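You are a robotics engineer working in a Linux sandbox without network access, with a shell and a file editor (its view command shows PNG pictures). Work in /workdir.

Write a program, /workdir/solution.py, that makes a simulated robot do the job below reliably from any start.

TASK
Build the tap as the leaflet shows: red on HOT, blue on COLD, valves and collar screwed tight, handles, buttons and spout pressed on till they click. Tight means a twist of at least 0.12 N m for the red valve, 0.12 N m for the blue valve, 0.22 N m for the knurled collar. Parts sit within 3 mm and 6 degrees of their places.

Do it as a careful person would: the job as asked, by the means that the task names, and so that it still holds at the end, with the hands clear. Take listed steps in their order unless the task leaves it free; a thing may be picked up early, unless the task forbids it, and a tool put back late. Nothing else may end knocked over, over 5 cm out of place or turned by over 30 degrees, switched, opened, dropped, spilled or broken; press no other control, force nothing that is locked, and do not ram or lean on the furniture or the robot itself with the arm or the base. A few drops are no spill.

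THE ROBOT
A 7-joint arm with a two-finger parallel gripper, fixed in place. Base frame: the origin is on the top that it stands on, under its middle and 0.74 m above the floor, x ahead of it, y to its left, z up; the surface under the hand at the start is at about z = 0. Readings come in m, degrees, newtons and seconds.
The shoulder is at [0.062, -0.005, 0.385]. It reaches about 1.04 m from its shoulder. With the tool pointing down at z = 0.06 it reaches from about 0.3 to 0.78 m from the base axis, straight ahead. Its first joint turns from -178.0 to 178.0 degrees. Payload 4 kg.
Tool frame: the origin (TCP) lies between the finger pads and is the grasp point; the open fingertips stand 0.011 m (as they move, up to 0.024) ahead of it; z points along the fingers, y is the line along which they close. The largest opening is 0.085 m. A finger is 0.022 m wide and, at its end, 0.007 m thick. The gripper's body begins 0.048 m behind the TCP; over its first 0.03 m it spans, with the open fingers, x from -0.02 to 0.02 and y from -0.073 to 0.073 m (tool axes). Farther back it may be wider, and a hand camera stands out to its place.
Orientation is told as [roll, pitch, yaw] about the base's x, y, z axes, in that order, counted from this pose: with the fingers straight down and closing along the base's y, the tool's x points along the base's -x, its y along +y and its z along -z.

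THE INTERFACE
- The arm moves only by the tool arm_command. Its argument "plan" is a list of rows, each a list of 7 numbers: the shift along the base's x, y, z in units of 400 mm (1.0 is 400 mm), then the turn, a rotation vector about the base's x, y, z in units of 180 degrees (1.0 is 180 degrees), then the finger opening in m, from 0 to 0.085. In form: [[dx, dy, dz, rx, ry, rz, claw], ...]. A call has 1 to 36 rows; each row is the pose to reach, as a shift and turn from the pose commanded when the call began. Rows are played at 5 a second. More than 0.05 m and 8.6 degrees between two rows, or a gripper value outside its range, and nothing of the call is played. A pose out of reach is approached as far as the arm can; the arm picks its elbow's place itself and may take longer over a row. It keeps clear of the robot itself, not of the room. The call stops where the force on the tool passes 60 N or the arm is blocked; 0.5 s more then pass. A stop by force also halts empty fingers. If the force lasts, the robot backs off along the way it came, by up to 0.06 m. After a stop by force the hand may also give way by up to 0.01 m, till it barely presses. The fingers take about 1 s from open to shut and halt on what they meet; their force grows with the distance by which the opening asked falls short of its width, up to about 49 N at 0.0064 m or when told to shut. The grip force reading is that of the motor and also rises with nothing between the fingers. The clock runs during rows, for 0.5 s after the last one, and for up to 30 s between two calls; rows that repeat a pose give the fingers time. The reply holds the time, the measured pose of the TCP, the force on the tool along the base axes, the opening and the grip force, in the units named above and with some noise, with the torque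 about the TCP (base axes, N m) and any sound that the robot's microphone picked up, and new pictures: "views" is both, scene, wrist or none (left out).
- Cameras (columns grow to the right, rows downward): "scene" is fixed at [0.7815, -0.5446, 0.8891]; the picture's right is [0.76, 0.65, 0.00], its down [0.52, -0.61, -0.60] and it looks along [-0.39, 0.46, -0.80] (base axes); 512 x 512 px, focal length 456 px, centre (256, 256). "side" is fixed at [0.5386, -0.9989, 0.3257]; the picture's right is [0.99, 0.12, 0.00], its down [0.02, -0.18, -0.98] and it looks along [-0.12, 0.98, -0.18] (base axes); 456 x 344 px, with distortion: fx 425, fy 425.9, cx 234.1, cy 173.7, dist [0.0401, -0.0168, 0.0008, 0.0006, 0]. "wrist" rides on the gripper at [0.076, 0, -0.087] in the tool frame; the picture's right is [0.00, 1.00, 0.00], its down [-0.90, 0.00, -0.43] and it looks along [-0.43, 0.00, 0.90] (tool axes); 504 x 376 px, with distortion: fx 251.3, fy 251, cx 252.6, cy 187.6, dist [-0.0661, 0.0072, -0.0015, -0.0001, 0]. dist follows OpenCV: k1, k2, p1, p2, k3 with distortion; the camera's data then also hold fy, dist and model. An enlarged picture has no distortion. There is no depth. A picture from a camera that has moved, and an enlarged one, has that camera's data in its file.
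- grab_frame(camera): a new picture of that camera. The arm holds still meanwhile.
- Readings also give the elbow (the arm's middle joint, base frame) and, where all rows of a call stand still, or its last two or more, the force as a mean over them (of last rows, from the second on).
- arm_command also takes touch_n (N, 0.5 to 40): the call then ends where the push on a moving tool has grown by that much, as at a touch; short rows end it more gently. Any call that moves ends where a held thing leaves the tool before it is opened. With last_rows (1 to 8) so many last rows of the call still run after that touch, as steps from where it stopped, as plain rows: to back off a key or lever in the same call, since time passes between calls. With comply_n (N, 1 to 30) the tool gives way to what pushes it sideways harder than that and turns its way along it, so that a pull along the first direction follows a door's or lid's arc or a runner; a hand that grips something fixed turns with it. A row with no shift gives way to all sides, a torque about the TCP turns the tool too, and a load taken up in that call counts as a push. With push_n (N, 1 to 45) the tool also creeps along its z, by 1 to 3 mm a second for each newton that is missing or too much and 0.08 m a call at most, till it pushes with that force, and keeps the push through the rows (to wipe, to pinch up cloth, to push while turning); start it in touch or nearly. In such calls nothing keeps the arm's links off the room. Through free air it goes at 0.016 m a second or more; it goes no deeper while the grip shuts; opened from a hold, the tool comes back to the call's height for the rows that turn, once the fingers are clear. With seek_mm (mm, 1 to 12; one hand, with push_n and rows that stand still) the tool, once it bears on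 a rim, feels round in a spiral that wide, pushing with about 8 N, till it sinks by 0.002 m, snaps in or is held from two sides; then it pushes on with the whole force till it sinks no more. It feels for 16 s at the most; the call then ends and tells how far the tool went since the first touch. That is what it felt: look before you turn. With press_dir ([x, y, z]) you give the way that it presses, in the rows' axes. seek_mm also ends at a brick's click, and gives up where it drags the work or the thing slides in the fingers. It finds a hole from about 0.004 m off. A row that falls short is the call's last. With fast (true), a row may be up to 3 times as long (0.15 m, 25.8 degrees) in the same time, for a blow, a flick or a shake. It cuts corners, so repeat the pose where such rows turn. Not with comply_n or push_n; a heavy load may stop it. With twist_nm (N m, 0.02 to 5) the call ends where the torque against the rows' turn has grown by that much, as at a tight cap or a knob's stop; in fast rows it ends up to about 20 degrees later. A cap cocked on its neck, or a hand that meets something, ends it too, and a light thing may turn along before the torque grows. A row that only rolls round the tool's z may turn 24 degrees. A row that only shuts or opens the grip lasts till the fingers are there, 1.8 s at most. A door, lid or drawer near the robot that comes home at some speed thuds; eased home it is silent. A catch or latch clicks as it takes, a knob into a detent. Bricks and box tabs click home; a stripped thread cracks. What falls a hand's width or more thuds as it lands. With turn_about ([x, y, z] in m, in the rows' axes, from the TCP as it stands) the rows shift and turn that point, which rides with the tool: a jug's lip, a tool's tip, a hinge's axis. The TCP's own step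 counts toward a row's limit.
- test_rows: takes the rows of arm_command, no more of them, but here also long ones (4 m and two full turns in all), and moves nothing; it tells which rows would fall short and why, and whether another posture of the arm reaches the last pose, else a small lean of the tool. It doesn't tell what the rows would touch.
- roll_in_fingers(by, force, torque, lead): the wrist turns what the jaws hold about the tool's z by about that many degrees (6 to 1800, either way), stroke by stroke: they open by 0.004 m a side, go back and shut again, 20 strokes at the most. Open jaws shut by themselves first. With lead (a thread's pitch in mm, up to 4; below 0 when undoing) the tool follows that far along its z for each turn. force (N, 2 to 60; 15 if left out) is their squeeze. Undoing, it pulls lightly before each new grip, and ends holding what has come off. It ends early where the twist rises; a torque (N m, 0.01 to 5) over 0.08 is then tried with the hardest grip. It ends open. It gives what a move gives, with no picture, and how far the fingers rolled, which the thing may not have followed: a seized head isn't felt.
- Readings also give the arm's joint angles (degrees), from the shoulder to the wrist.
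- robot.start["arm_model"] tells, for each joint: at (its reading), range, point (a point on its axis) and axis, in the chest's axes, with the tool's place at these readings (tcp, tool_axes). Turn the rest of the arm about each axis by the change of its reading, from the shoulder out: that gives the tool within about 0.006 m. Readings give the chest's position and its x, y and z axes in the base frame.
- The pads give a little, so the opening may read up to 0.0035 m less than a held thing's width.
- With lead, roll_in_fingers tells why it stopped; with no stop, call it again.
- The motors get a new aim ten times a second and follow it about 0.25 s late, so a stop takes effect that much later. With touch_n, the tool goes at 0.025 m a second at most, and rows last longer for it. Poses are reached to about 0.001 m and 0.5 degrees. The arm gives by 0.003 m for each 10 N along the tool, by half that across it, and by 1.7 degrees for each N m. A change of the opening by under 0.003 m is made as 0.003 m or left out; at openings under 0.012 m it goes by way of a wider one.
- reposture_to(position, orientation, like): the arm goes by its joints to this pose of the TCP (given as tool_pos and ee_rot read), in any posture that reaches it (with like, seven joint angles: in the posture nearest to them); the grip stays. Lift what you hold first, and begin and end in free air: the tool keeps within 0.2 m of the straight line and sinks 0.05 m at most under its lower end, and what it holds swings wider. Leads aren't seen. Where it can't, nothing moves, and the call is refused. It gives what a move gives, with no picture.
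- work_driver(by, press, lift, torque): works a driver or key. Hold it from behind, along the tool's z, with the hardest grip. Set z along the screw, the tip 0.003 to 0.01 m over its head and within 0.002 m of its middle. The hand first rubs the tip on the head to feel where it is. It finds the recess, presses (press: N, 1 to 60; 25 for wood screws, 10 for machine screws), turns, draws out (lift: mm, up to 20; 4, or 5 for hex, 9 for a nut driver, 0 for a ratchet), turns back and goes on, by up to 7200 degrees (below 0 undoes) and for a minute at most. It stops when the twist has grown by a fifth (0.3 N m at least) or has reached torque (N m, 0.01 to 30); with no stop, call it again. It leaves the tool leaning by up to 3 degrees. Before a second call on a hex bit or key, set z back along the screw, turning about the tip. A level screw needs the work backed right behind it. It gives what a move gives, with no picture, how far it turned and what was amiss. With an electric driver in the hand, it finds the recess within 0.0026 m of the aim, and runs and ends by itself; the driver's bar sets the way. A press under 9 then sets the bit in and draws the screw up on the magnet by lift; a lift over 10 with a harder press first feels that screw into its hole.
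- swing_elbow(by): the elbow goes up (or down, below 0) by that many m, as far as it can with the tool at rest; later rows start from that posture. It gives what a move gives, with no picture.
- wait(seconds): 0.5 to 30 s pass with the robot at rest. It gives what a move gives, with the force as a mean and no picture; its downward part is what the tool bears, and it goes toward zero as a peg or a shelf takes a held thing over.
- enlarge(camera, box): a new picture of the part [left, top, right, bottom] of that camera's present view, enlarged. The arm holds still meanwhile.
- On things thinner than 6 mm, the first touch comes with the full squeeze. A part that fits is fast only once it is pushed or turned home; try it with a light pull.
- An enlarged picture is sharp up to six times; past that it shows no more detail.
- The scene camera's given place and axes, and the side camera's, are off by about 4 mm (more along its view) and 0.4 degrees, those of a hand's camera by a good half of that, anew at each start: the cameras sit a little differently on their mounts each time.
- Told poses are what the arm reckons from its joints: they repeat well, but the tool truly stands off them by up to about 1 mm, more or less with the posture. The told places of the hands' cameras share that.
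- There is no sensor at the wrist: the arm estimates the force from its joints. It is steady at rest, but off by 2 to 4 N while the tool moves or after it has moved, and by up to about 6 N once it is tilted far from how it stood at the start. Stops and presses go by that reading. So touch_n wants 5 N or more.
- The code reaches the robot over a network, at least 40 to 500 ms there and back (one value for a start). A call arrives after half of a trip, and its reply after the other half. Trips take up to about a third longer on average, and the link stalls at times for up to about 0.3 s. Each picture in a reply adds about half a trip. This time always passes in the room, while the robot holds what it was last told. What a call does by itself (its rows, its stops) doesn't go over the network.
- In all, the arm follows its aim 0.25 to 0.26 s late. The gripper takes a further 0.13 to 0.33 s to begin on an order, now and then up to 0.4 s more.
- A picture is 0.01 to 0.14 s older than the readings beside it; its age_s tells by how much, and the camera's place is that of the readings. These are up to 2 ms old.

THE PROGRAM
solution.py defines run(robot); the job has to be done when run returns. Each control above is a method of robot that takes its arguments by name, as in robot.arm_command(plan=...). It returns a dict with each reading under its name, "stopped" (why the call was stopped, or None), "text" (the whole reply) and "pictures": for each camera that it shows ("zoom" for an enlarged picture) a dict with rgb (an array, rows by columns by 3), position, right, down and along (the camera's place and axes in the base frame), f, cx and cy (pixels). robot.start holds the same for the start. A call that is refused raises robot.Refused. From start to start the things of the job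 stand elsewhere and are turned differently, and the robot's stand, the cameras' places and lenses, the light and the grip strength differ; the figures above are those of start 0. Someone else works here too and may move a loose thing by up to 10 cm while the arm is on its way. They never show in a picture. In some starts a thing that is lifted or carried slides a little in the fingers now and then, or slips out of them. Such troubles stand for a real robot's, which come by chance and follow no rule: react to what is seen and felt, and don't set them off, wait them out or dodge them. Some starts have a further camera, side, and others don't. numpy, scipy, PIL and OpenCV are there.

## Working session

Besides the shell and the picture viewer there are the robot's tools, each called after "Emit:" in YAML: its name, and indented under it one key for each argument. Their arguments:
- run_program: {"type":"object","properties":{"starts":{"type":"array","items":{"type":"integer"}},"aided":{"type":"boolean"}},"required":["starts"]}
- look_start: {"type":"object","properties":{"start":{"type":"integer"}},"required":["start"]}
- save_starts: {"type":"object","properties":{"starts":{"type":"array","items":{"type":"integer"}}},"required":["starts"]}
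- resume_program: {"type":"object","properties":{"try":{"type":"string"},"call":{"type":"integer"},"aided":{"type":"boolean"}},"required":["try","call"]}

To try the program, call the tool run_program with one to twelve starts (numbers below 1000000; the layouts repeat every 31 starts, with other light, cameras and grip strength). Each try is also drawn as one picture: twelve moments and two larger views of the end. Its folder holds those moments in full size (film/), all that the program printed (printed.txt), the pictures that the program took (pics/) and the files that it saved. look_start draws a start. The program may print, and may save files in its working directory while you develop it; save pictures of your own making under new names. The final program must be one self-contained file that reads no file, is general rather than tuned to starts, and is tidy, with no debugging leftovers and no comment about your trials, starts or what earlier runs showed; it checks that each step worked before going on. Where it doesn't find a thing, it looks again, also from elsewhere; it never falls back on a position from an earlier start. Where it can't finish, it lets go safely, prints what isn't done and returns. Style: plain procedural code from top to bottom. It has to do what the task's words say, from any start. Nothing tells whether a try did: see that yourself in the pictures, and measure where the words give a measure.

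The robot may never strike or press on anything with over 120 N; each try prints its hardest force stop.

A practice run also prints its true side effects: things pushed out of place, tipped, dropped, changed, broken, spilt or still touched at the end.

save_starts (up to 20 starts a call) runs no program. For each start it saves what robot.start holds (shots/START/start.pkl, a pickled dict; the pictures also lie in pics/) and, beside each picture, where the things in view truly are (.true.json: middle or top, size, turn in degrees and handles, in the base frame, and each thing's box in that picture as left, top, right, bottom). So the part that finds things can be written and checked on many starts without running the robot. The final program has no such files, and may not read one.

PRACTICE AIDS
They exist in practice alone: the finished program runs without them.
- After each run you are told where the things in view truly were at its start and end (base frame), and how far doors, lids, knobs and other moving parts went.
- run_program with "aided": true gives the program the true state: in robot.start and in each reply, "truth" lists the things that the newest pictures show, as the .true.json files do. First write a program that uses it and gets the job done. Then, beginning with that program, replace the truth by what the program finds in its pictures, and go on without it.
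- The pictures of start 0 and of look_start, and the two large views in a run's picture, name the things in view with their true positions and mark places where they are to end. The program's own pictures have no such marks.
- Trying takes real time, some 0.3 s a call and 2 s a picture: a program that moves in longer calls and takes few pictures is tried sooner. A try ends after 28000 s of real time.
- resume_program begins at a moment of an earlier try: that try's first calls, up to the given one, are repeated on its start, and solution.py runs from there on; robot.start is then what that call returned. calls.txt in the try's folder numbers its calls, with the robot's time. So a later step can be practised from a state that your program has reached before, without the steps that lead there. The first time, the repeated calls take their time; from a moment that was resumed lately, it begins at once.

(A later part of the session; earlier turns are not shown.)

```bash
cd /workdir && cat src/d_arm.py
```

```text
# ---------------------------------------------------------------- the arm

class Mishap(Exception):
    """A step did not go as it should."""


now = SimpleNamespace()

SHOULDER = np.array([0.06, 0, 0.3847])
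UPPER_ARM, FOREARM, HAND = 0.4207, 0.3144, 0.3093
JOINT_LOW, JOINT_HIGH = np.array([(-165, 165), (-120, 120), (-1, 1), (12, 142), (-165, 165), (-110, 110), (-160, 160)]).T
MARGIN = 0.02
LEVERS = np.radians([0.9, 0.9, 0.6, 0.65, 0.35, 0.35, 0.13])
CORNERS = np.array(list(itertools.product((0, 1), repeat=3)))[:, None]
STAND = surface_points(joined(block((-105, 125), (-130, 227), (0, 102), PLAIN), block((5, 115), (-55, 55), (100, 450), PLAIN),
                              block((-90, -20), (140, 210), (100, 900), PLAIN)), 12 * MM)


def tool_pose(joints):
    a, b, c, d, e, f, g = joints
    upper = shift(SHOULDER) @ turn(Z, a) @ shift(0, -0.0117, 0) @ turn(Y, b) @ turn(Z, -c)
    fore = upper @ shift(0, 0.0127, UPPER_ARM) @ turn(Y, d) @ turn(Z, -e)
    return fore @ shift(0, 0, FOREARM) @ turn(Y, f) @ turn(Z, 180 - g) @ shift(0, 0, HAND)


def postures(tool):
    """The sets of joint angles that reach a pose with the elbow straight up and with room to spare."""
    wrist = tool[:3, 3] - HAND * tool[:3, 2] - SHOULDER
    bend = math.acos(np.clip((wrist @ wrist - UPPER_ARM ** 2 - FOREARM ** 2) / (2 * UPPER_ARM * FOREARM), -1, 1))
    lean = (math.atan2(math.hypot(*wrist[:2]), wrist[2])
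            - math.atan2(FOREARM * math.sin(bend), UPPER_ARM + FOREARM * math.cos(bend)))
    a, b, d = heading(wrist), math.degrees(lean), math.degrees(bend)
    rest = (turn(Z, a) @ turn(Y, b + d))[:3, :3].T @ tool[:3, :3]
    e, f, g = -heading(rest[:, 2]), math.degrees(math.acos(np.clip(rest[2, 2], -1, 1))), heading(rest[2])
    both = wrapped(np.array([[a, b, 0, d, e, f, g], [a, b, 0, d, e + 180, -f, g + 180]]))
    return list(both[((both > JOINT_LOW) & (both < JOINT_HIGH)).all(1)])


def joint_span(start, end):
    return np.abs(end - start).max()


def fingertip(opening):
    """How far the fingertips stand ahead of the grasp point."""
    return math.sqrt(0.0575 ** 2 - (opening / 2 - 0.0066) ** 2) - 0.0338


def arm_boxes(joints, opening):
    """Low and high corners of boxes in the tool's frame: fingers, gripper, camera, wrist, forearm and elbow."""
    w, t = opening / 2 / MM, fingertip(opening) / MM
    finger = [((-11, w, t - 38), (11, w + 7, t)), ((-11, w + 7, t - 38), (11, w + 14, t - 6)),
              ((-17, w, -48), (17, w + 34, t - 37)), ((-22, w + 6, -48), (22, 64 + w / 4, max(t - 59, -47)))]
    other = [((low[0], -high[1], low[2]), (high[0], -low[1], high[2])) for low, high in finger]
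    body = [((-22, -64 - w / 4, -98), (22, 64 + w / 4, -47)), ((-60, -48, -170), (42, 48, -78)),
            ((35, -20, -126), (105, 20, -76)), ((30, -52, -170), (80, 52, -134)), ((-52, -52, -365), (52, 52, -170))]
    forearm = (turn(Y, joints[5]) @ turn(Z, 180 - joints[6]))[2, :3]
    links = [-Z * HAND / MM - forearm * along + [[-half], [half]] for along, half in ((100, 55), (200, 55), (314, 70))]
    return np.array(finger + other + body + links) * MM


def present_boxes(joints):
    """The arm's boxes, and after them those of the part that it holds."""
    pieces = np.array_split(carry(now.hold, now.held.points), 1 + int(now.held.size / 0.04)) if now.held else []
    return np.array([*arm_boxes(joints, now.width), *[(piece.min(0), piece.max(0)) for piece in pieces]])


def known_things(*left_out):
    return [thing for thing in now.things
            if thing.pose is not None and thing is not now.held and all(thing is not other for other in left_out)]


def obstacles(*left_out):
    return np.concatenate([STAND] + [carry(thing.pose, thing.points) for thing in known_things(*left_out)])


def clearance(tool, boxes, points, enough):
    """Distance from boxes that ride on the tool to the nearest point, up to enough."""
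    local = tool[:3, :3].T @ (points - tool[:3, 3]).T
    for group in (boxes[:8], boxes[8:13], boxes[13:]):
        low, high = group[:, 0, :, None], group[:, 1, :, None]
        near = local[:, ((local > low.min(0) - enough) & (local < high.max(0) + enough)).all(0)]
        outside = np.maximum(np.maximum(low - near, near - high), 0)
        enough = min(enough, math.sqrt((outside ** 2).sum(1).min(initial=1)))
    return enough


def headroom(tool, boxes):
    """Height of the boxes over the table; nothing, where they leave the space round the tap."""
    corners = carry(tool, boxes[:, 0] + CORNERS * (boxes[:, 1] - boxes[:, 0]))
    if now.tap.pose is not None and (carry(inverse(now.tap.pose), corners)[..., :2] > (0.68, 0.46)).any():
        return 0
    return corners[..., 2].min()


def take_readings(reply):
    now.tool = shift(reply['tool_pos'])
    now.tool[:3, :3] = Rotation.from_euler('xyz', reply['ee_rot'], degrees=True).as_matrix() * [-1, 1, -1]
    now.joints, now.force = np.array(reply['joint angles']), np.array(reply['force'])
    now.width, now.stop = min(reply['gripper_width'], 0.085), reply['stopped']
    for sound in re.findall('snap|click|pop', str(reply.get('heard'))):
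        now.clicked = sound != 'pop'


def miss(goal):
    """How far the fingers are from where they would be in that pose."""
    return norm(goal[:3, 3] - now.tool[:3, 3]) + 0.03 * math.radians(norm(turn_between(now.tool, goal)))


def command(control, aim=None, **arguments):
    """Call a control. Rows count from the pose last commanded, so that is kept track of as now.aim."""
    try:
        take_readings(getattr(now.robot, control)(**arguments))
    except now.robot.Refused as refusal:
        raise Mishap(f'{control} was refused: {refusal}')
    if aim is None or now.stop or miss(aim) > 3 * MM:
        now.aim, now.aim_weight = now.tool, 0
    else:
        now.aim_weight = 8 if control == 'reposture_to' else now.aim_weight + 1
        now.aim = shift((now.tool[:3, 3] - aim[:3, 3]) / now.aim_weight) @ aim


def stand_still():
    command('arm_command', now.aim, plan=[[0, 0, 0, 0, 0, 0, now.opening]])


def push_down(force, **options):
    """Open fingers spread a little under the load, and are left so lest they drag what they bear on."""
    command('arm_command', plan=[[0, 0, 0, 0, 0, 0, now.opening]] * 12, push_n=force, press_dir=[0, 0, -1], **options)
    if now.opening:
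        now.opening = now.width


def set_fingers(opening):
    if abs(opening - now.opening) > MM:
        now.opening = float(min(opening, 0.085))
        stand_still()


def move(goal, step=0.04, **options):
    """Move the hand along a straight line. It may be stopped by a touch that is asked for, but by nothing else."""
    slide, spin = goal[:3, 3] - now.aim[:3, 3], turn_between(now.aim, goal)
    count = min(36, 1 + int(max(norm(slide) / step, norm(spin) / 8)))
    shares = np.arange(1, count + 1)[:, None] / count
    plan = np.c_[shares * slide / 0.4, shares * spin / 180, 0 * shares + now.opening]
    command('arm_command', goal, plan=plan.tolist(), **options)
    if now.stop and not options:
        raise Mishap(now.stop)


def lifted(pose, height):
    return shift(0, 0, height) @ pose


def settle(goal):
    for _ in range(3):
        move(goal)
        if miss(goal) < MM:
            return
    if miss(goal) > 3 * MM:
        raise Mishap('the hand does not get to its place')


def ease_off():
    """Raise the hand till it hardly presses."""
    for _ in range(3):
        if now.force[2] > 6:
            move(lifted(now.aim, (now.force[2] - 3) * 0.3 * MM))


def line_is_clear(start, end, joints, points):
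    """Whether the hand can go straight without coming much nearer to anything than it is at the start."""
    boxes, slide, spin = present_boxes(joints), end[:3, 3] - start[:3, 3], turn_between(start, end)
    needed = clearance(start, boxes, points, 12 * MM) - 2 * MM
    for share in np.linspace(0, 1, 2 + int(norm(slide) / 0.01 + norm(spin) / 3))[1:]:
        tool = shift(share * slide) @ turn_about(start[:3, 3], spin, share) @ start
        if clearance(tool, boxes, points, 12 * MM) < needed or headroom(tool, boxes) <= 0:
            return False
    return True


def swing_top(start, end, points, margin):
    """How high the hand gets in a swing between two postures; infinite if it comes that near to anything."""
    way, top = np.linspace(start, end, 2 + int(np.abs(end - start) @ LEVERS / (1.25 * margin))), 0
    for joints in [*way[::-4], *way]:
        tool, boxes = tool_pose(joints), present_boxes(joints)
        if headroom(tool, boxes) < 0.03 or clearance(tool, boxes, points, margin) < margin:
            return math.inf
        top = max(top, tool[2, 3])
    return top


def can_swing(start, end, points, margin):
    return swing_top(start, end, points, margin) < math.inf


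def ways_out(tool, joints, points, margin=MARGIN):
    """Poses in the open, with their joint angles, to which the hand can back straight off; the nearest first."""
    if can_swing(joints, joints, points, margin):
        yield tool, joints
    slants = [unit(rise * Z + side) for rise in (1.5, 0.3) for side in circle(8)]
    for distance in (0.04, 0.08, 0.14, 0.2):
        for way in (Z, -tool[:3, 2], *slants):
            pose = shift(distance * way) @ tool
            nearest = min(postures(pose), key=lambda other: joint_span(joints, other), default=None)
            if (nearest is not None and can_swing(nearest, nearest, points, margin)
                    and line_is_clear(tool, pose, joints, points)):
                yield pose, nearest
                break


def has_way_out(tool, joints, points):
    return any(ways_out(tool, joints, points))


def back_off():
    for pose, _ in ways_out(now.tool, now.joints, obstacles()):
        if miss(pose) > 0.06:
            return move(pose)


def spread_fingers(opening):
    """Set the empty fingers, at a distance from whatever they would meet."""
    if clearance(now.tool, arm_boxes(now.joints, opening), obstacles(), 3 * MM) < 3 * MM and opening > now.opening:
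        back_off()
    set_fingers(opening)


def swing_at_once(joints, halvings=3):
    """Go to these joint angles in one call or, where the arm refuses that, by halves."""
    tool = tool_pose(joints)
    orientation = Rotation.from_matrix(tool[:3, :3] * [-1, 1, -1]).as_euler('xyz', degrees=True)
    try:
        command('reposture_to', tool, position=tool[:3, 3].tolist(), orientation=orientation.tolist(),
                like=joints.tolist())
    except Mishap:
        if not halvings:
            return move(tool)
        swing_at_once((now.joints + joints) / 2, halvings - 1)
        swing_at_once(joints, halvings - 1)
    if now.stop:
        raise Mishap(now.stop)


def swing(end):
    """Go to these joint angles, all joints together, in stages that tip a held part only a little."""
    downs = [tool_pose(joints)[2, :3] for joints in np.linspace(now.joints, end, 12)]
    tipping = sum(angle_between(a, b) for a, b in zip(downs, downs[1:])) if now.held else 0
    stages = 1 + int(max(joint_span(now.joints[:6], end[:6]) / 60, tipping / 30))
    for joints in np.linspace(now.joints, end, stages + 1)[1:]:
        swing_at_once(joints)


def routes(first, last):
    """Ways between two postures, as lists of postures: direct, or by a posture near the middle."""
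    yield [first, last]
    for b, d, e, f in itertools.product((0, -8, -16, -26, -40), (0, -20, 20), (0, -50, 50), (0, -30, 30)):
        bend = (first + last) / 2 * (1, 1, 0, 1, 1, 1, 1) + (0, b, 0, d, e, f, 0)
        if ((bend > JOINT_LOW) & (bend < JOINT_HIGH)).all():
            yield [first, bend, last]


def winding_route(first, last, points, margin):
    """A way between two postures, found by growing trees of clear swings from both till they meet."""
    def nearest(tree, joints):
        return min(tree, key=lambda branch: norm((branch[-1] - joints) * LEVERS))

    low = np.maximum(np.minimum(first, last) - (25, 50, 0, 40, 70, 50, 40), JOINT_LOW)
    high = np.minimum(np.maximum(first, last) + (25, 10, 0, 20, 70, 50, 40), JOINT_HIGH)
    trees = [[first]], [[last]]
    for side in (0, 1) * 400:
        aim = now.dice.uniform(low, high) * (1, 1, 0, 1, 1, 1, 1)
        branch = nearest(trees[side], aim)
        tip = branch[-1] + (aim - branch[-1]) * now.dice.uniform(0.05, 0.6)
        if can_swing(branch[-1], tip, points, margin):
            trees[side].append(branch + [tip])
            other = nearest(trees[1 - side], tip)
            if can_swing(tip, other[-1], points, margin):
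                route = branch + [tip] + other[::-1]
                return straightened(route[::-1] if side else route, points, margin)
    return None


def straightened(route, points, margin):
    for index in range(len(route) - 1, 0, -1):
        if index == 1 or can_swing(route[0], route[index], points, margin):
            return [route[0], *straightened(route[index:], points, margin)]
    return route


def best_route(goal, joints, points, reluctance, margin):
    """The pose to back off to and the postures to swing through on a short, low and clear way to a goal."""
    def judge(option):
        top = max(swing_top(a, b, points, margin) for a, b in zip(option[1], option[1][1:]))
        return (10 if now.held else 1) * (top - max(now.tool[2, 3], goal[2, 3])), option

    def clear_ends(pose, posture):
        return [(other, angles, norm(other[:3, 3] - pose[:3, 3]))
                for other, angles in itertools.islice(ways_out(pose, posture, points, margin), 3)]

    pairs = list(itertools.product(clear_ends(now.tool, now.joints), clear_ends(goal, joints)))
    best = cheapest([(reluctance * out + 2 * back + norm(np.diff(route, axis=0) * LEVERS).sum() + 0.1 * len(route),
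                      (pose, route)) for (pose, first, out), (_, last, back) in pairs
                     for route in routes(first, last)], judge, 0.1)[1]
    if best or not pairs:
        return best
    (pose, first, _), (_, last, _) = pairs[0]
    route = winding_route(first, last, points, margin)
    return route and (pose, route)


def travel(goal, joints):
    """Take the hand to a pose and posture by a way that is clear of everything known."""
    points = obstacles()
    if (miss(goal) < 0.1 and norm(turn_between(now.tool, goal)) < 20 and joint_span(now.joints, joints) < 70
            and line_is_clear(now.tool, goal, joints, points)):
        return move(goal)
    for reluctance in (2, 100, 100):
        way = (best_route(goal, joints, points, reluctance, MARGIN)
               or best_route(goal, joints, points, reluctance, MARGIN / 2))
        if not way:
            break
        start, route = way
        if miss(start) < MM:
            for posture in route[1:]:
                swing(posture)
            return move(goal)
        move(start)
    command('swing_elbow', now.aim, by=0.2)
    raise Mishap('there is no clear way for the arm')


def cheapest(options, judge, slack=0.5):
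    """Of (cost, option) pairs the best, as (cost, result); judge(option) gives a further cost and the result."""
    best, possible = (math.inf, None), 0
    for cost, option in sorted(options, key=lambda pair: pair[0]):
        if cost + slack >= best[0] or possible >= 16:
            break
        further, result = judge(option)
        possible += further < math.inf
        if cost + further < best[0]:
            best = (cost + further, result)
    return best


def awkwardness(tool, rise, start):
    """Cost of working with the hand between a pose and one so much higher, and the joint angles at the top.

    After the same mishap has come again and again, chance has a say in the cost, so that other ways get tried.
    """
    best = (math.inf, None)
    for low, high in itertools.product(postures(tool), postures(lifted(tool, rise))):
        cost = (0.8 * (angle_between(tool[:3, 2], -Z) / 30) ** 2 + joint_span(start, high) / 120
                + (joint_span(low, high) / 40) ** 2 + 1 - ramp(min(abs(low[5]), abs(high[5])), 3, 18))
        best = min(best, (cost + now.repeats * now.dice.random(), high), key=lambda pair: pair[0])
    return best


def go_to_any(poses, costs, rise=0):
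    """Travel to the handiest of some poses, or so much above it. Returns the one chosen."""
    points = obstacles()

    def judge(option):
        top = lifted(option[0], rise)
        boxes = present_boxes(option[1])
        gap = min(clearance(top, boxes, points, 0.02), headroom(top, boxes))
        return (0.02 - gap) * 100 if gap > 5 * MM and has_way_out(top, option[1], points) else math.inf, option

    rated = [(awkwardness(pose, rise, now.joints), pose) for pose in poses]
    choice = cheapest([(cost + more, (pose, joints)) for ((cost, joints), pose), more in zip(rated, costs)], judge)[1]
    if choice is None:
        raise Mishap('the place is out of reach')
    travel(lifted(choice[0], rise), choice[1])
    return choice[0]


def hand_pose(point, side, tilt=0):
    """The tool at a point, with its camera towards that side; tilt lifts the camera."""
    return shift(point) @ turn(Z, side) @ turn(Y, -tilt) @ turn(X, 180)
```

```bash
cd /workdir && cat src/a_geo.py; cat dev/mk.sh dev/stress.py dev/res.py dev/ed.py dev/seg.sh dev/sum.sh dev/L2.py
```

```text
"""Assemble the kitchen tap as its leaflet shows.

Shapes are given in mm; everything else is in m and degrees. A pose is a 4 x 4 matrix.
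The tap's frame has its origin on the table under the middle column, x towards COLD and
y away from the labels. A part's frame has z along its axis, from the end that goes in first.
"""
import itertools
import math
import re
from types import SimpleNamespace

import cv2
import numpy as np
from scipy.spatial import KDTree
from scipy.spatial.transform import Rotation

MM = 0.001
X, Y, Z = np.eye(3)


# ---------------------------------------------------------------- poses

def shift(*vector):
    pose = np.eye(4)
    pose[:3, 3] = np.ravel(vector)
    return pose


def turn(axis, degrees):
    pose = np.eye(4)
    pose[:3, :3] = cv2.Rodrigues(np.asarray(axis, float) * math.radians(degrees))[0]
    return pose


def turn_about(point, axis, degrees):
    return shift(point) @ turn(axis, degrees) @ shift(-point)


def inverse(pose):
    return np.linalg.inv(pose)


def carry(pose, points):
    return np.asarray(points) @ pose[:3, :3].T + pose[:3, 3]


def norm(vectors):
    return np.linalg.norm(vectors, axis=-1)


def unit(vectors):
    return vectors / (norm(vectors)[..., None] + 1e-15)


def angle_between(a, b):
    return math.degrees(math.acos(np.clip(unit(a) @ unit(b), -1, 1)))


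def turn_between(start, end):
    """Rotation vector, in degrees about the base axes, from one pose to another."""
    return Rotation.from_matrix(end[:3, :3] @ start[:3, :3].T).as_rotvec(degrees=True)


def heading(vector):
    return math.degrees(math.atan2(vector[1], vector[0]))


def wrapped(degrees, period=360):
    return (degrees + period / 2) % period - period / 2


def ramp(values, low, high):
    return np.clip((values - low) / (high - low), 0, 1)


# ---------------------------------------------------------------- shapes

BRASS, RED, BLUE, WHITE, WOOD, PAPER, BACKGROUND, PLAIN = range(8)


def skin(rings, paints):
    """Mesh of quadrilaterals over a stack of closed rings, with one paint for each band."""
    a = np.asarray(rings) * MM
    b = np.roll(a, -1, axis=1)
    faces = np.stack([a[:-1], b[:-1], b[1:], a[1:]], axis=2)
    normals = unit(np.cross(b[1:] - a[:-1], a[1:] - b[:-1]))
    paint = np.repeat(np.array(paints)[:, None], a.shape[1], axis=1)
    edges = np.concatenate([np.stack([a[1:-1], b[1:-1]], 2), np.stack([a[:-1], a[1:]], 2)])
    sides = np.concatenate([np.stack([normals[:-1], normals[1:]], 2),
                            np.stack([normals, np.roll(normals, 1, axis=1)], 2)])
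    sharp = (sides[:, :, 0] * sides[:, :, 1]).sum(-1) < 0.82
    sharp[:len(a) - 2] |= paint[:-1] != paint[1:]
    return {'faces': faces.reshape(-1, 4, 3), 'normals': normals.reshape(-1, 3), 'paint': paint.ravel(),
            'edges': edges.reshape(-1, 2, 3), 'sides': sides.reshape(-1, 2, 3), 'sharp': sharp.ravel()}


def circle(facets):
    angles = np.linspace(0, 2 * math.pi, facets, endpoint=False)
    return np.c_[np.cos(angles), np.sin(angles), 0 * angles]


def turned(profile, facets):
    """Solid of revolution; a profile point is (radius, height, paint from there on)."""
    return skin([circle(facets) * r + Z * z for r, z, _ in profile], [p[2] for p in profile[:-1]])


def block(x, y, z, paint):
    corners = np.array([[x[0], y[0], 0], [x[1], y[0], 0], [x[1], y[1], 0], [x[0], y[1], 0]], float)
    middle = corners * 0 + corners.mean(0)
    return skin([middle + Z * z[0], corners + Z * z[0], corners + Z * z[1], middle + Z * z[1]], [paint] * 3)


def placed(mesh, pose):
    return dict(mesh, faces=carry(pose, mesh['faces']), edges=carry(pose, mesh['edges']),
                normals=mesh['normals'] @ pose[:3, :3].T, sides=mesh['sides'] @ pose[:3, :3].T)


def joined(*meshes):
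    return {key: np.concatenate([mesh[key] for mesh in meshes]) for key in meshes[0]}


def surface_points(mesh, spacing):
    points = []
    for a, b, c, d in mesh['faces']:
        s = np.linspace(0, 1, 2 + int(max(norm(b - a), norm(c - d)) / spacing))[:, None, None]
        t = np.linspace(0, 1, 2 + int(max(norm(d - a), norm(c - b)) / spacing))[None, :, None]
        points.append(((a + (b - a) * s) * (1 - t) + (d + (c - d) * s) * t).reshape(-1, 3))
    points = np.concatenate(points)
    return points[np.sort(np.unique(np.round(points / (0.7 * spacing)), axis=0, return_index=True)[1])]


def painted(paint, *points):
    return [(r, z, paint) for r, z in points]


def valve_mesh(colour, facets, corner=30):
    """The cameras see the hexagon's corners 30 degrees from where the fingers and the table meet them."""
    barrel = painted(colour, (0, 0), (8, 0), (9.4, 1.5)) + painted(BRASS, (9.4, 6), (9.4, 20))
    hexagon = painted(BRASS, (0, 20), (13.85, 20), (13.85, 30), (0, 30))
    stem = painted(colour, (9.4, 30), (9.4, 32.5)) + painted(BRASS, (3.9, 32.5), (3.9, 54.9), (2.6, 56), (0, 56))
    return joined(turned(barrel, facets), placed(turned(hexagon, 6), turn(Z, corner)), turned(stem, facets))


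def shroud_mesh(_, facets):
    outside = painted(BRASS, (4.9, 16), (15, 16), (15, 0), (18.5, 0), (18.5, 13.8), (17.5, 14.5), (17.5, 19.2),
                      (17.1, 20))
    return turned(outside + painted(PLAIN, (4.9, 20), (4.9, 16)), facets)


def handle_mesh(colour, facets):
    hub = (painted(PLAIN, (0, 12), (4.3, 12)) + painted(colour, (4.3, 0), (11, 0))
           + painted(BRASS, (11, 5.6), (11, 21.1), (10.55, 22), (6.9, 22), (6.3, 20.5), (6.3, 15), (0, 15)))
    arm = painted(BRASS, (4.15, 10.3)) + painted(colour, (4.15, 19.1), (5.85, 22.25), (5.85, 26), (2.85, 29), (0, 29))
    arms = [placed(turned(arm, facets // 2), turn(Z, yaw) @ shift(0, 0, 14 * MM) @ turn(Y, 90))
            for yaw in range(0, 360, 90)]
    return joined(turned(hub, facets), *arms)


def button_mesh(colour, facets):
    peg = painted(PLAIN, (0, 0), (4.8, 0), (5.7, 1))
    return turned(peg + painted(colour, (5.7, 5.4), (9.46, 5.4), (9.46, 13.4), (7, 16), (0, 16)), facets)


def liner_mesh(_, facets):
    outside = painted(WHITE, (10.8, 0), (12.9, 0), (12.9, 22.6), (16, 22.6), (16, 31.2), (12.1, 31.2))
    return turned(outside + painted(PLAIN, (10.8, 30.15), (10.8, 0)), facets)


def collar_mesh(_, facets):
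    outside = painted(BRASS, (11, 21), (17.5, 21), (17.5, 0), (21.4, 0), (21.4, 23.6), (20.8, 24.2), (12.2, 24.2))
    return turned(outside + painted(PLAIN, (11, 22.9), (11, 21)), facets)


def spout_line(length):
    """Pose on the spout's centre line, so many mm from its foot; the nozzle is towards -y."""
    bent = np.clip(length - 94, 0, 50 * math.pi)
    return (shift(0, -50 * MM, min(length, 94) * MM) @ turn(X, math.degrees(bent / 50))
            @ shift(0, 50 * MM, max(length - 94 - bent, 0) * MM))


def spout_mesh(_, facets):
    rings = [(10.4, 6.5, PLAIN), (10.4, 8.1, BRASS), (10.4, 13.5, PLAIN), (10.4, 15.1, BRASS)]
    tube = [(10.4, s) for s in (*range(26, 90, 12), *np.linspace(94, 94 + 50 * math.pi, facets), 257)]
    profile = (painted(BRASS, (0, 0), (8.9, 0), (10.4, 1.5)) + rings
               + painted(BRASS, *tube, (11.7, 257), (11.7, 270.8), (0, 270.8)))
    return skin([carry(spout_line(s), circle(facets) * r * MM) / MM for r, s, _ in profile], [p[2] for p in profile[:-1]])


def column_mesh(x, facets):
    side = [(26, 20), (26, 24), (18.45, 29), (18.45, 68.8), (18, 70), (11.25, 70), (10.05, 68.7), (10.05, 50)]
    middle = [(20, 20), (20, 69.3), (19.4, 70), (17.1, 70), (17.1, 80.8), (16.3, 82), (14.2, 82), (13, 81), (13, 50)]
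    return placed(turned(painted(BRASS, (0, 20), *(side if x else middle), (0, 50)), facets), shift(x * MM, 0, 0))


def body_mesh(facets):
    pipes = [placed(turned(painted(BRASS, (9, 18), (9, 73)), facets), shift(0, 0, 35 * MM) @ turn(Y, side))
             for side in (-90, 90)]
    return joined(*pipes, *[column_mesh(x, facets) for x in (-90, 0, 90)])


def labels_mesh():
    labels = [(block(x, (-45, -31), (20, 20.2), colour), block(x, (-50.2, -50), (5, 15), colour))
              for x, colour in (((-112, -68), RED), ((68, 112), BLUE))]
    return joined(*itertools.chain(*labels))


def wood_mesh(length, width, height):
    """A wooden block with the two tabs that bolt it to the table."""
    tabs = [block(sorted([side * length / 2, side * (length / 2 + 21)]), (-11, 11), (0, 4), PLAIN) for side in (-1, 1)]
    return joined(block((-length / 2, length / 2), (-width / 2, width / 2), (0, height), WOOD), *tabs)


def leaflet_mesh():
    """A leaning sheet, ruled into panels, on a flat foot."""
    panels = [block((x, x + 81), (-0.5, 0), z, PAPER) for x in np.arange(-202.5, 200, 81) for z in ((9, 141), (141, 273))]
    sheet = joined(block((-210, 210), (0, 2), (0, 304), PAPER), *panels)
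    return joined(placed(sheet, shift(0, -96 * MM, 0) @ turn(X, -30)), block((-210, 210), (-90, 96), (0, 2), PLAIN))


def middle_of(mesh):
    return (mesh['faces'].min((0, 1)) + mesh['faces'].max((0, 1))) / 2
#!/bin/bash
cd /workdir; cat src/*.py dev/hooks.py "$@" > solution.py; python -m py_compile solution.py && wc -l solution.py

# ======== stress test: let go of each part once, somewhere on its way
import random as _random
_S = SimpleNamespace(rng=None, dropped=set(), left=None)
_command0 = command
def command(control, aim=None, **k):
    if _S.rng is None:
        _S.rng = _random.Random(int(now.cameras['scene'].grey[0] * 1e6) + SEED)
        _S.dropped = {p.name for p in now.parts if _S.rng.random() > SHARE[p.kind]}
    part = now.held
    if part and part.name not in _S.dropped and aim is not None and miss(aim) > 5 * MM and now.width > 3 * MM:
        if _S.left is None:
            _S.left = _S.rng.uniform(0.5, 5.5)
        if _S.left < 1:
            share, _S.left = _S.rng.uniform(0.3, 1), None
            _S.dropped.add(part.name)
            try:
                if control == 'reposture_to':
                    j = now.joints + share * (np.array(k['like']) - now.joints); t = tool_pose(j)
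                    o = Rotation.from_matrix(t[:3, :3] * [-1, 1, -1]).as_euler('xyz', degrees=True)
                    _command0(control, t, position=t[:3, 3].tolist(), orientation=o.tolist(), like=j.tolist())
                else:
                    plan = np.array(k['plan']); plan[:, :6] *= share
                    _command0(control, None, **dict(k, plan=plan.tolist()))
            except Mishap:
                pass
            log('  DROP', part.name, _p(now.tool @ now.hold))
            _command0('arm_command', None, plan=[[0, 0, 0, 0, 0, 0, min(now.width + 0.02, 0.085)]] * 3)
            _command0('arm_command', None, plan=[[0, 0, 0, 0, 0, 0, 0]])
            now.stop = 'the held thing left the tool (test)'
            return
        _S.left -= 1
    return _command0(control, aim, **k)
def run(robot):
    import glob
    _resume(robot, glob.glob('/workdir/runs/%s/state_%s_*' % (RUN, TAG))[0]); _D.calls = CALL
    now.held = None
    for stage in (build_rest, withdraw):
        try: stage()
        except Mishap as m: print(m)
def build_rest():
    for part in now.parts:
        if not part.done:
            install(part)
            if not part.done: break
import re
def sub(path, old, new, count=1):
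    path='/workdir/src/'+path+('' if path.endswith('.py') else '.py')
    s=open(path).read()
    assert old in s, (path, old[:60])
    open(path,'w').write(s.replace(old,new) if count==0 else s.replace(old,new,count))
def swap(path, name, new):
    path='/workdir/src/'+path+('' if path.endswith('.py') else '.py')
    s=open(path).read()
    start=s.index('\ndef %s('%name)+1
    m=re.search(r'\n\n\n(?=\S)', s[start:])
    end=start+m.start() if m else len(s.rstrip('\n'))
    if new.strip(): open(path,'w').write(s[:start]+new.strip('\n')+s[end:])
    else: open(path,'w').write((s[:start]+s[end+3:]) if m else s[:start].rstrip('\n')+'\n')
#!/bin/bash
# seg.sh RUN from to : log lines between calls
f=$(ls -d /workdir/runs/$1*|head -1)/log.txt
awk -v a=$2 -v b=$3 '{match($0,/ c[0-9]+/); c=substr($0,RSTART+2,RLENGTH-2)+0; if(c>=a&&c<=b)print}' $f | grep -v "   look " | sed -E 's/ r[0-9]+ +cpu[0-9]+ *//; s/ +/ /g; s/stopped in row/row/; s/the force on the tool changed by as much as.*/TOUCH/' | cut -c1-${4:-190}
#!/bin/bash
# short view of a run's log
f=$(ls -d /workdir/runs/$1*|head -1)/log.txt
grep -E "=== install|plan |PRINT|INSPECT|FASTEN|LETGO|REFUSED|heard|left the tool|PINNED|FIND AGAIN|DROP" $f | sed -E 's/ r[0-9]+ +cpu[0-9]+ *//; s/ +/ /g' | cut -c1-${2:-170}
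import glob,json,sys,os,pickle,re,time
sys.path.insert(0,'/workdir/dev')
src=''.join(open(f).read() for f in sorted(glob.glob('/workdir/src/[a-y]_*.py')))
open('/tmp/all.py','w').write(src); exec(compile(src,'/tmp/all.py','exec'))
from PIL import Image
np.set_printoptions(precision=4,suppress=True,linewidth=200)
NOARM=block((0,1),(0,1),(-900,-899),PLAIN)
def rundir(r): return glob.glob('/workdir/runs/'+r+'*')[0]
def loadp(f):
    p=json.load(open(f.replace('.png','.json'))); p['rgb']=np.array(Image.open(f).convert('RGB')); return p
def load_state(r,tag=''):
    f=sorted(glob.glob(rundir(r)+'/state_'+tag+'*'))[0]
    vars(now).update(pickle.load(open(f,'rb'))); now.repeats=0; now.dice=np.random.default_rng(0)
    fresh={t.name:t for t in (*new_fixtures(),*new_parts())}
    for t in now.things:
        for k,v in vars(fresh[t.name]).items():
            if k not in ('pose','done','last_seen'): setattr(t,k,v)
def V(r,n,cam=None):
    calls=[int(l.split()[0]) for l in open(rundir(r)+'/calls.txt') if 'enlarge' in l]
    p=loadp(sorted(glob.glob(rundir(r)+'/pics/*_zoom.png'),key=lambda f:int(os.path.basename(f).split('_')[0]))[calls.index(n)])
    cam=cam or ('scene' if p['rgb'].shape[0]==512 else 'wrist')
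    c=now.cameras[cam]; v=new_view(p,camera_pose(p)@c.fix,c.grey,NOARM); v.camera=cam; return v
def thing(name): return [t for t in now.things if name in t.name][0]
def overlay(view,meshes,k=1,sp=3,cover=None):
    im=cv2.resize(view.rgb,None,fx=k,fy=k,interpolation=cv2.INTER_CUBIC)
    for m in meshes:
        pts,n=contour(view,m,sp,cover)
        if len(pts)==0: continue
        uv=pixels(view,pts); o,w=edge_offsets(view,uv,n,1.0)
        for (u,v),ww in zip(uv*k,w):
            cv2.circle(im,(int((u-.5)*16),int((v-.5)*16)),8,(0,255,0) if ww>0.4 else (255,0,255),-1,cv2.LINE_AA,4)
    return im
def montage(ims,out='/tmp/a.png',cols=3,labels=None):
    h=max(i.shape[0] for i in ims); w=max(i.shape[1] for i in ims)
    rows=(len(ims)+cols-1)//cols
    M=np.zeros((rows*h,cols*w,3),np.uint8)
    for k,i in enumerate(ims):
        if labels is not None:
            i=np.ascontiguousarray(i).copy(); cv2.putText(i,str(labels[k]),(4,16),0,0.5,(0,0,0),3); cv2.putText(i,str(labels[k]),(4,16),0,0.5,(255,255,0),1)
        M[(k//cols)*h:(k//cols)*h+i.shape[0],(k%cols)*w:(k%cols)*w+i.shape[1]]=i
    Image.fromarray(M).save(out)
def P(pose):
    pose=inverse(now.tap.pose)@pose
    return '(%.1f %.1f %.1f | yaw %.1f tilt %.1f)' % (*(pose[:3, 3] / MM), heading(pose[:, 0]), angle_between(pose[:3, 2], Z))
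def likes(r,word):
    out=[]
    for l in open(glob.glob(rundir(r)+'/log.txt')[0] if glob.glob(rundir(r)+'/log.txt') else rundir(r)+'/printed.txt'):
        m=re.search(r' c(\d+) .* like (\w+) (.*?) ([\d.]+) \(',l)
        if m and word in m[3]: out.append((int(m[1]),m[2],m[3],float(m[4])))
    return out
```

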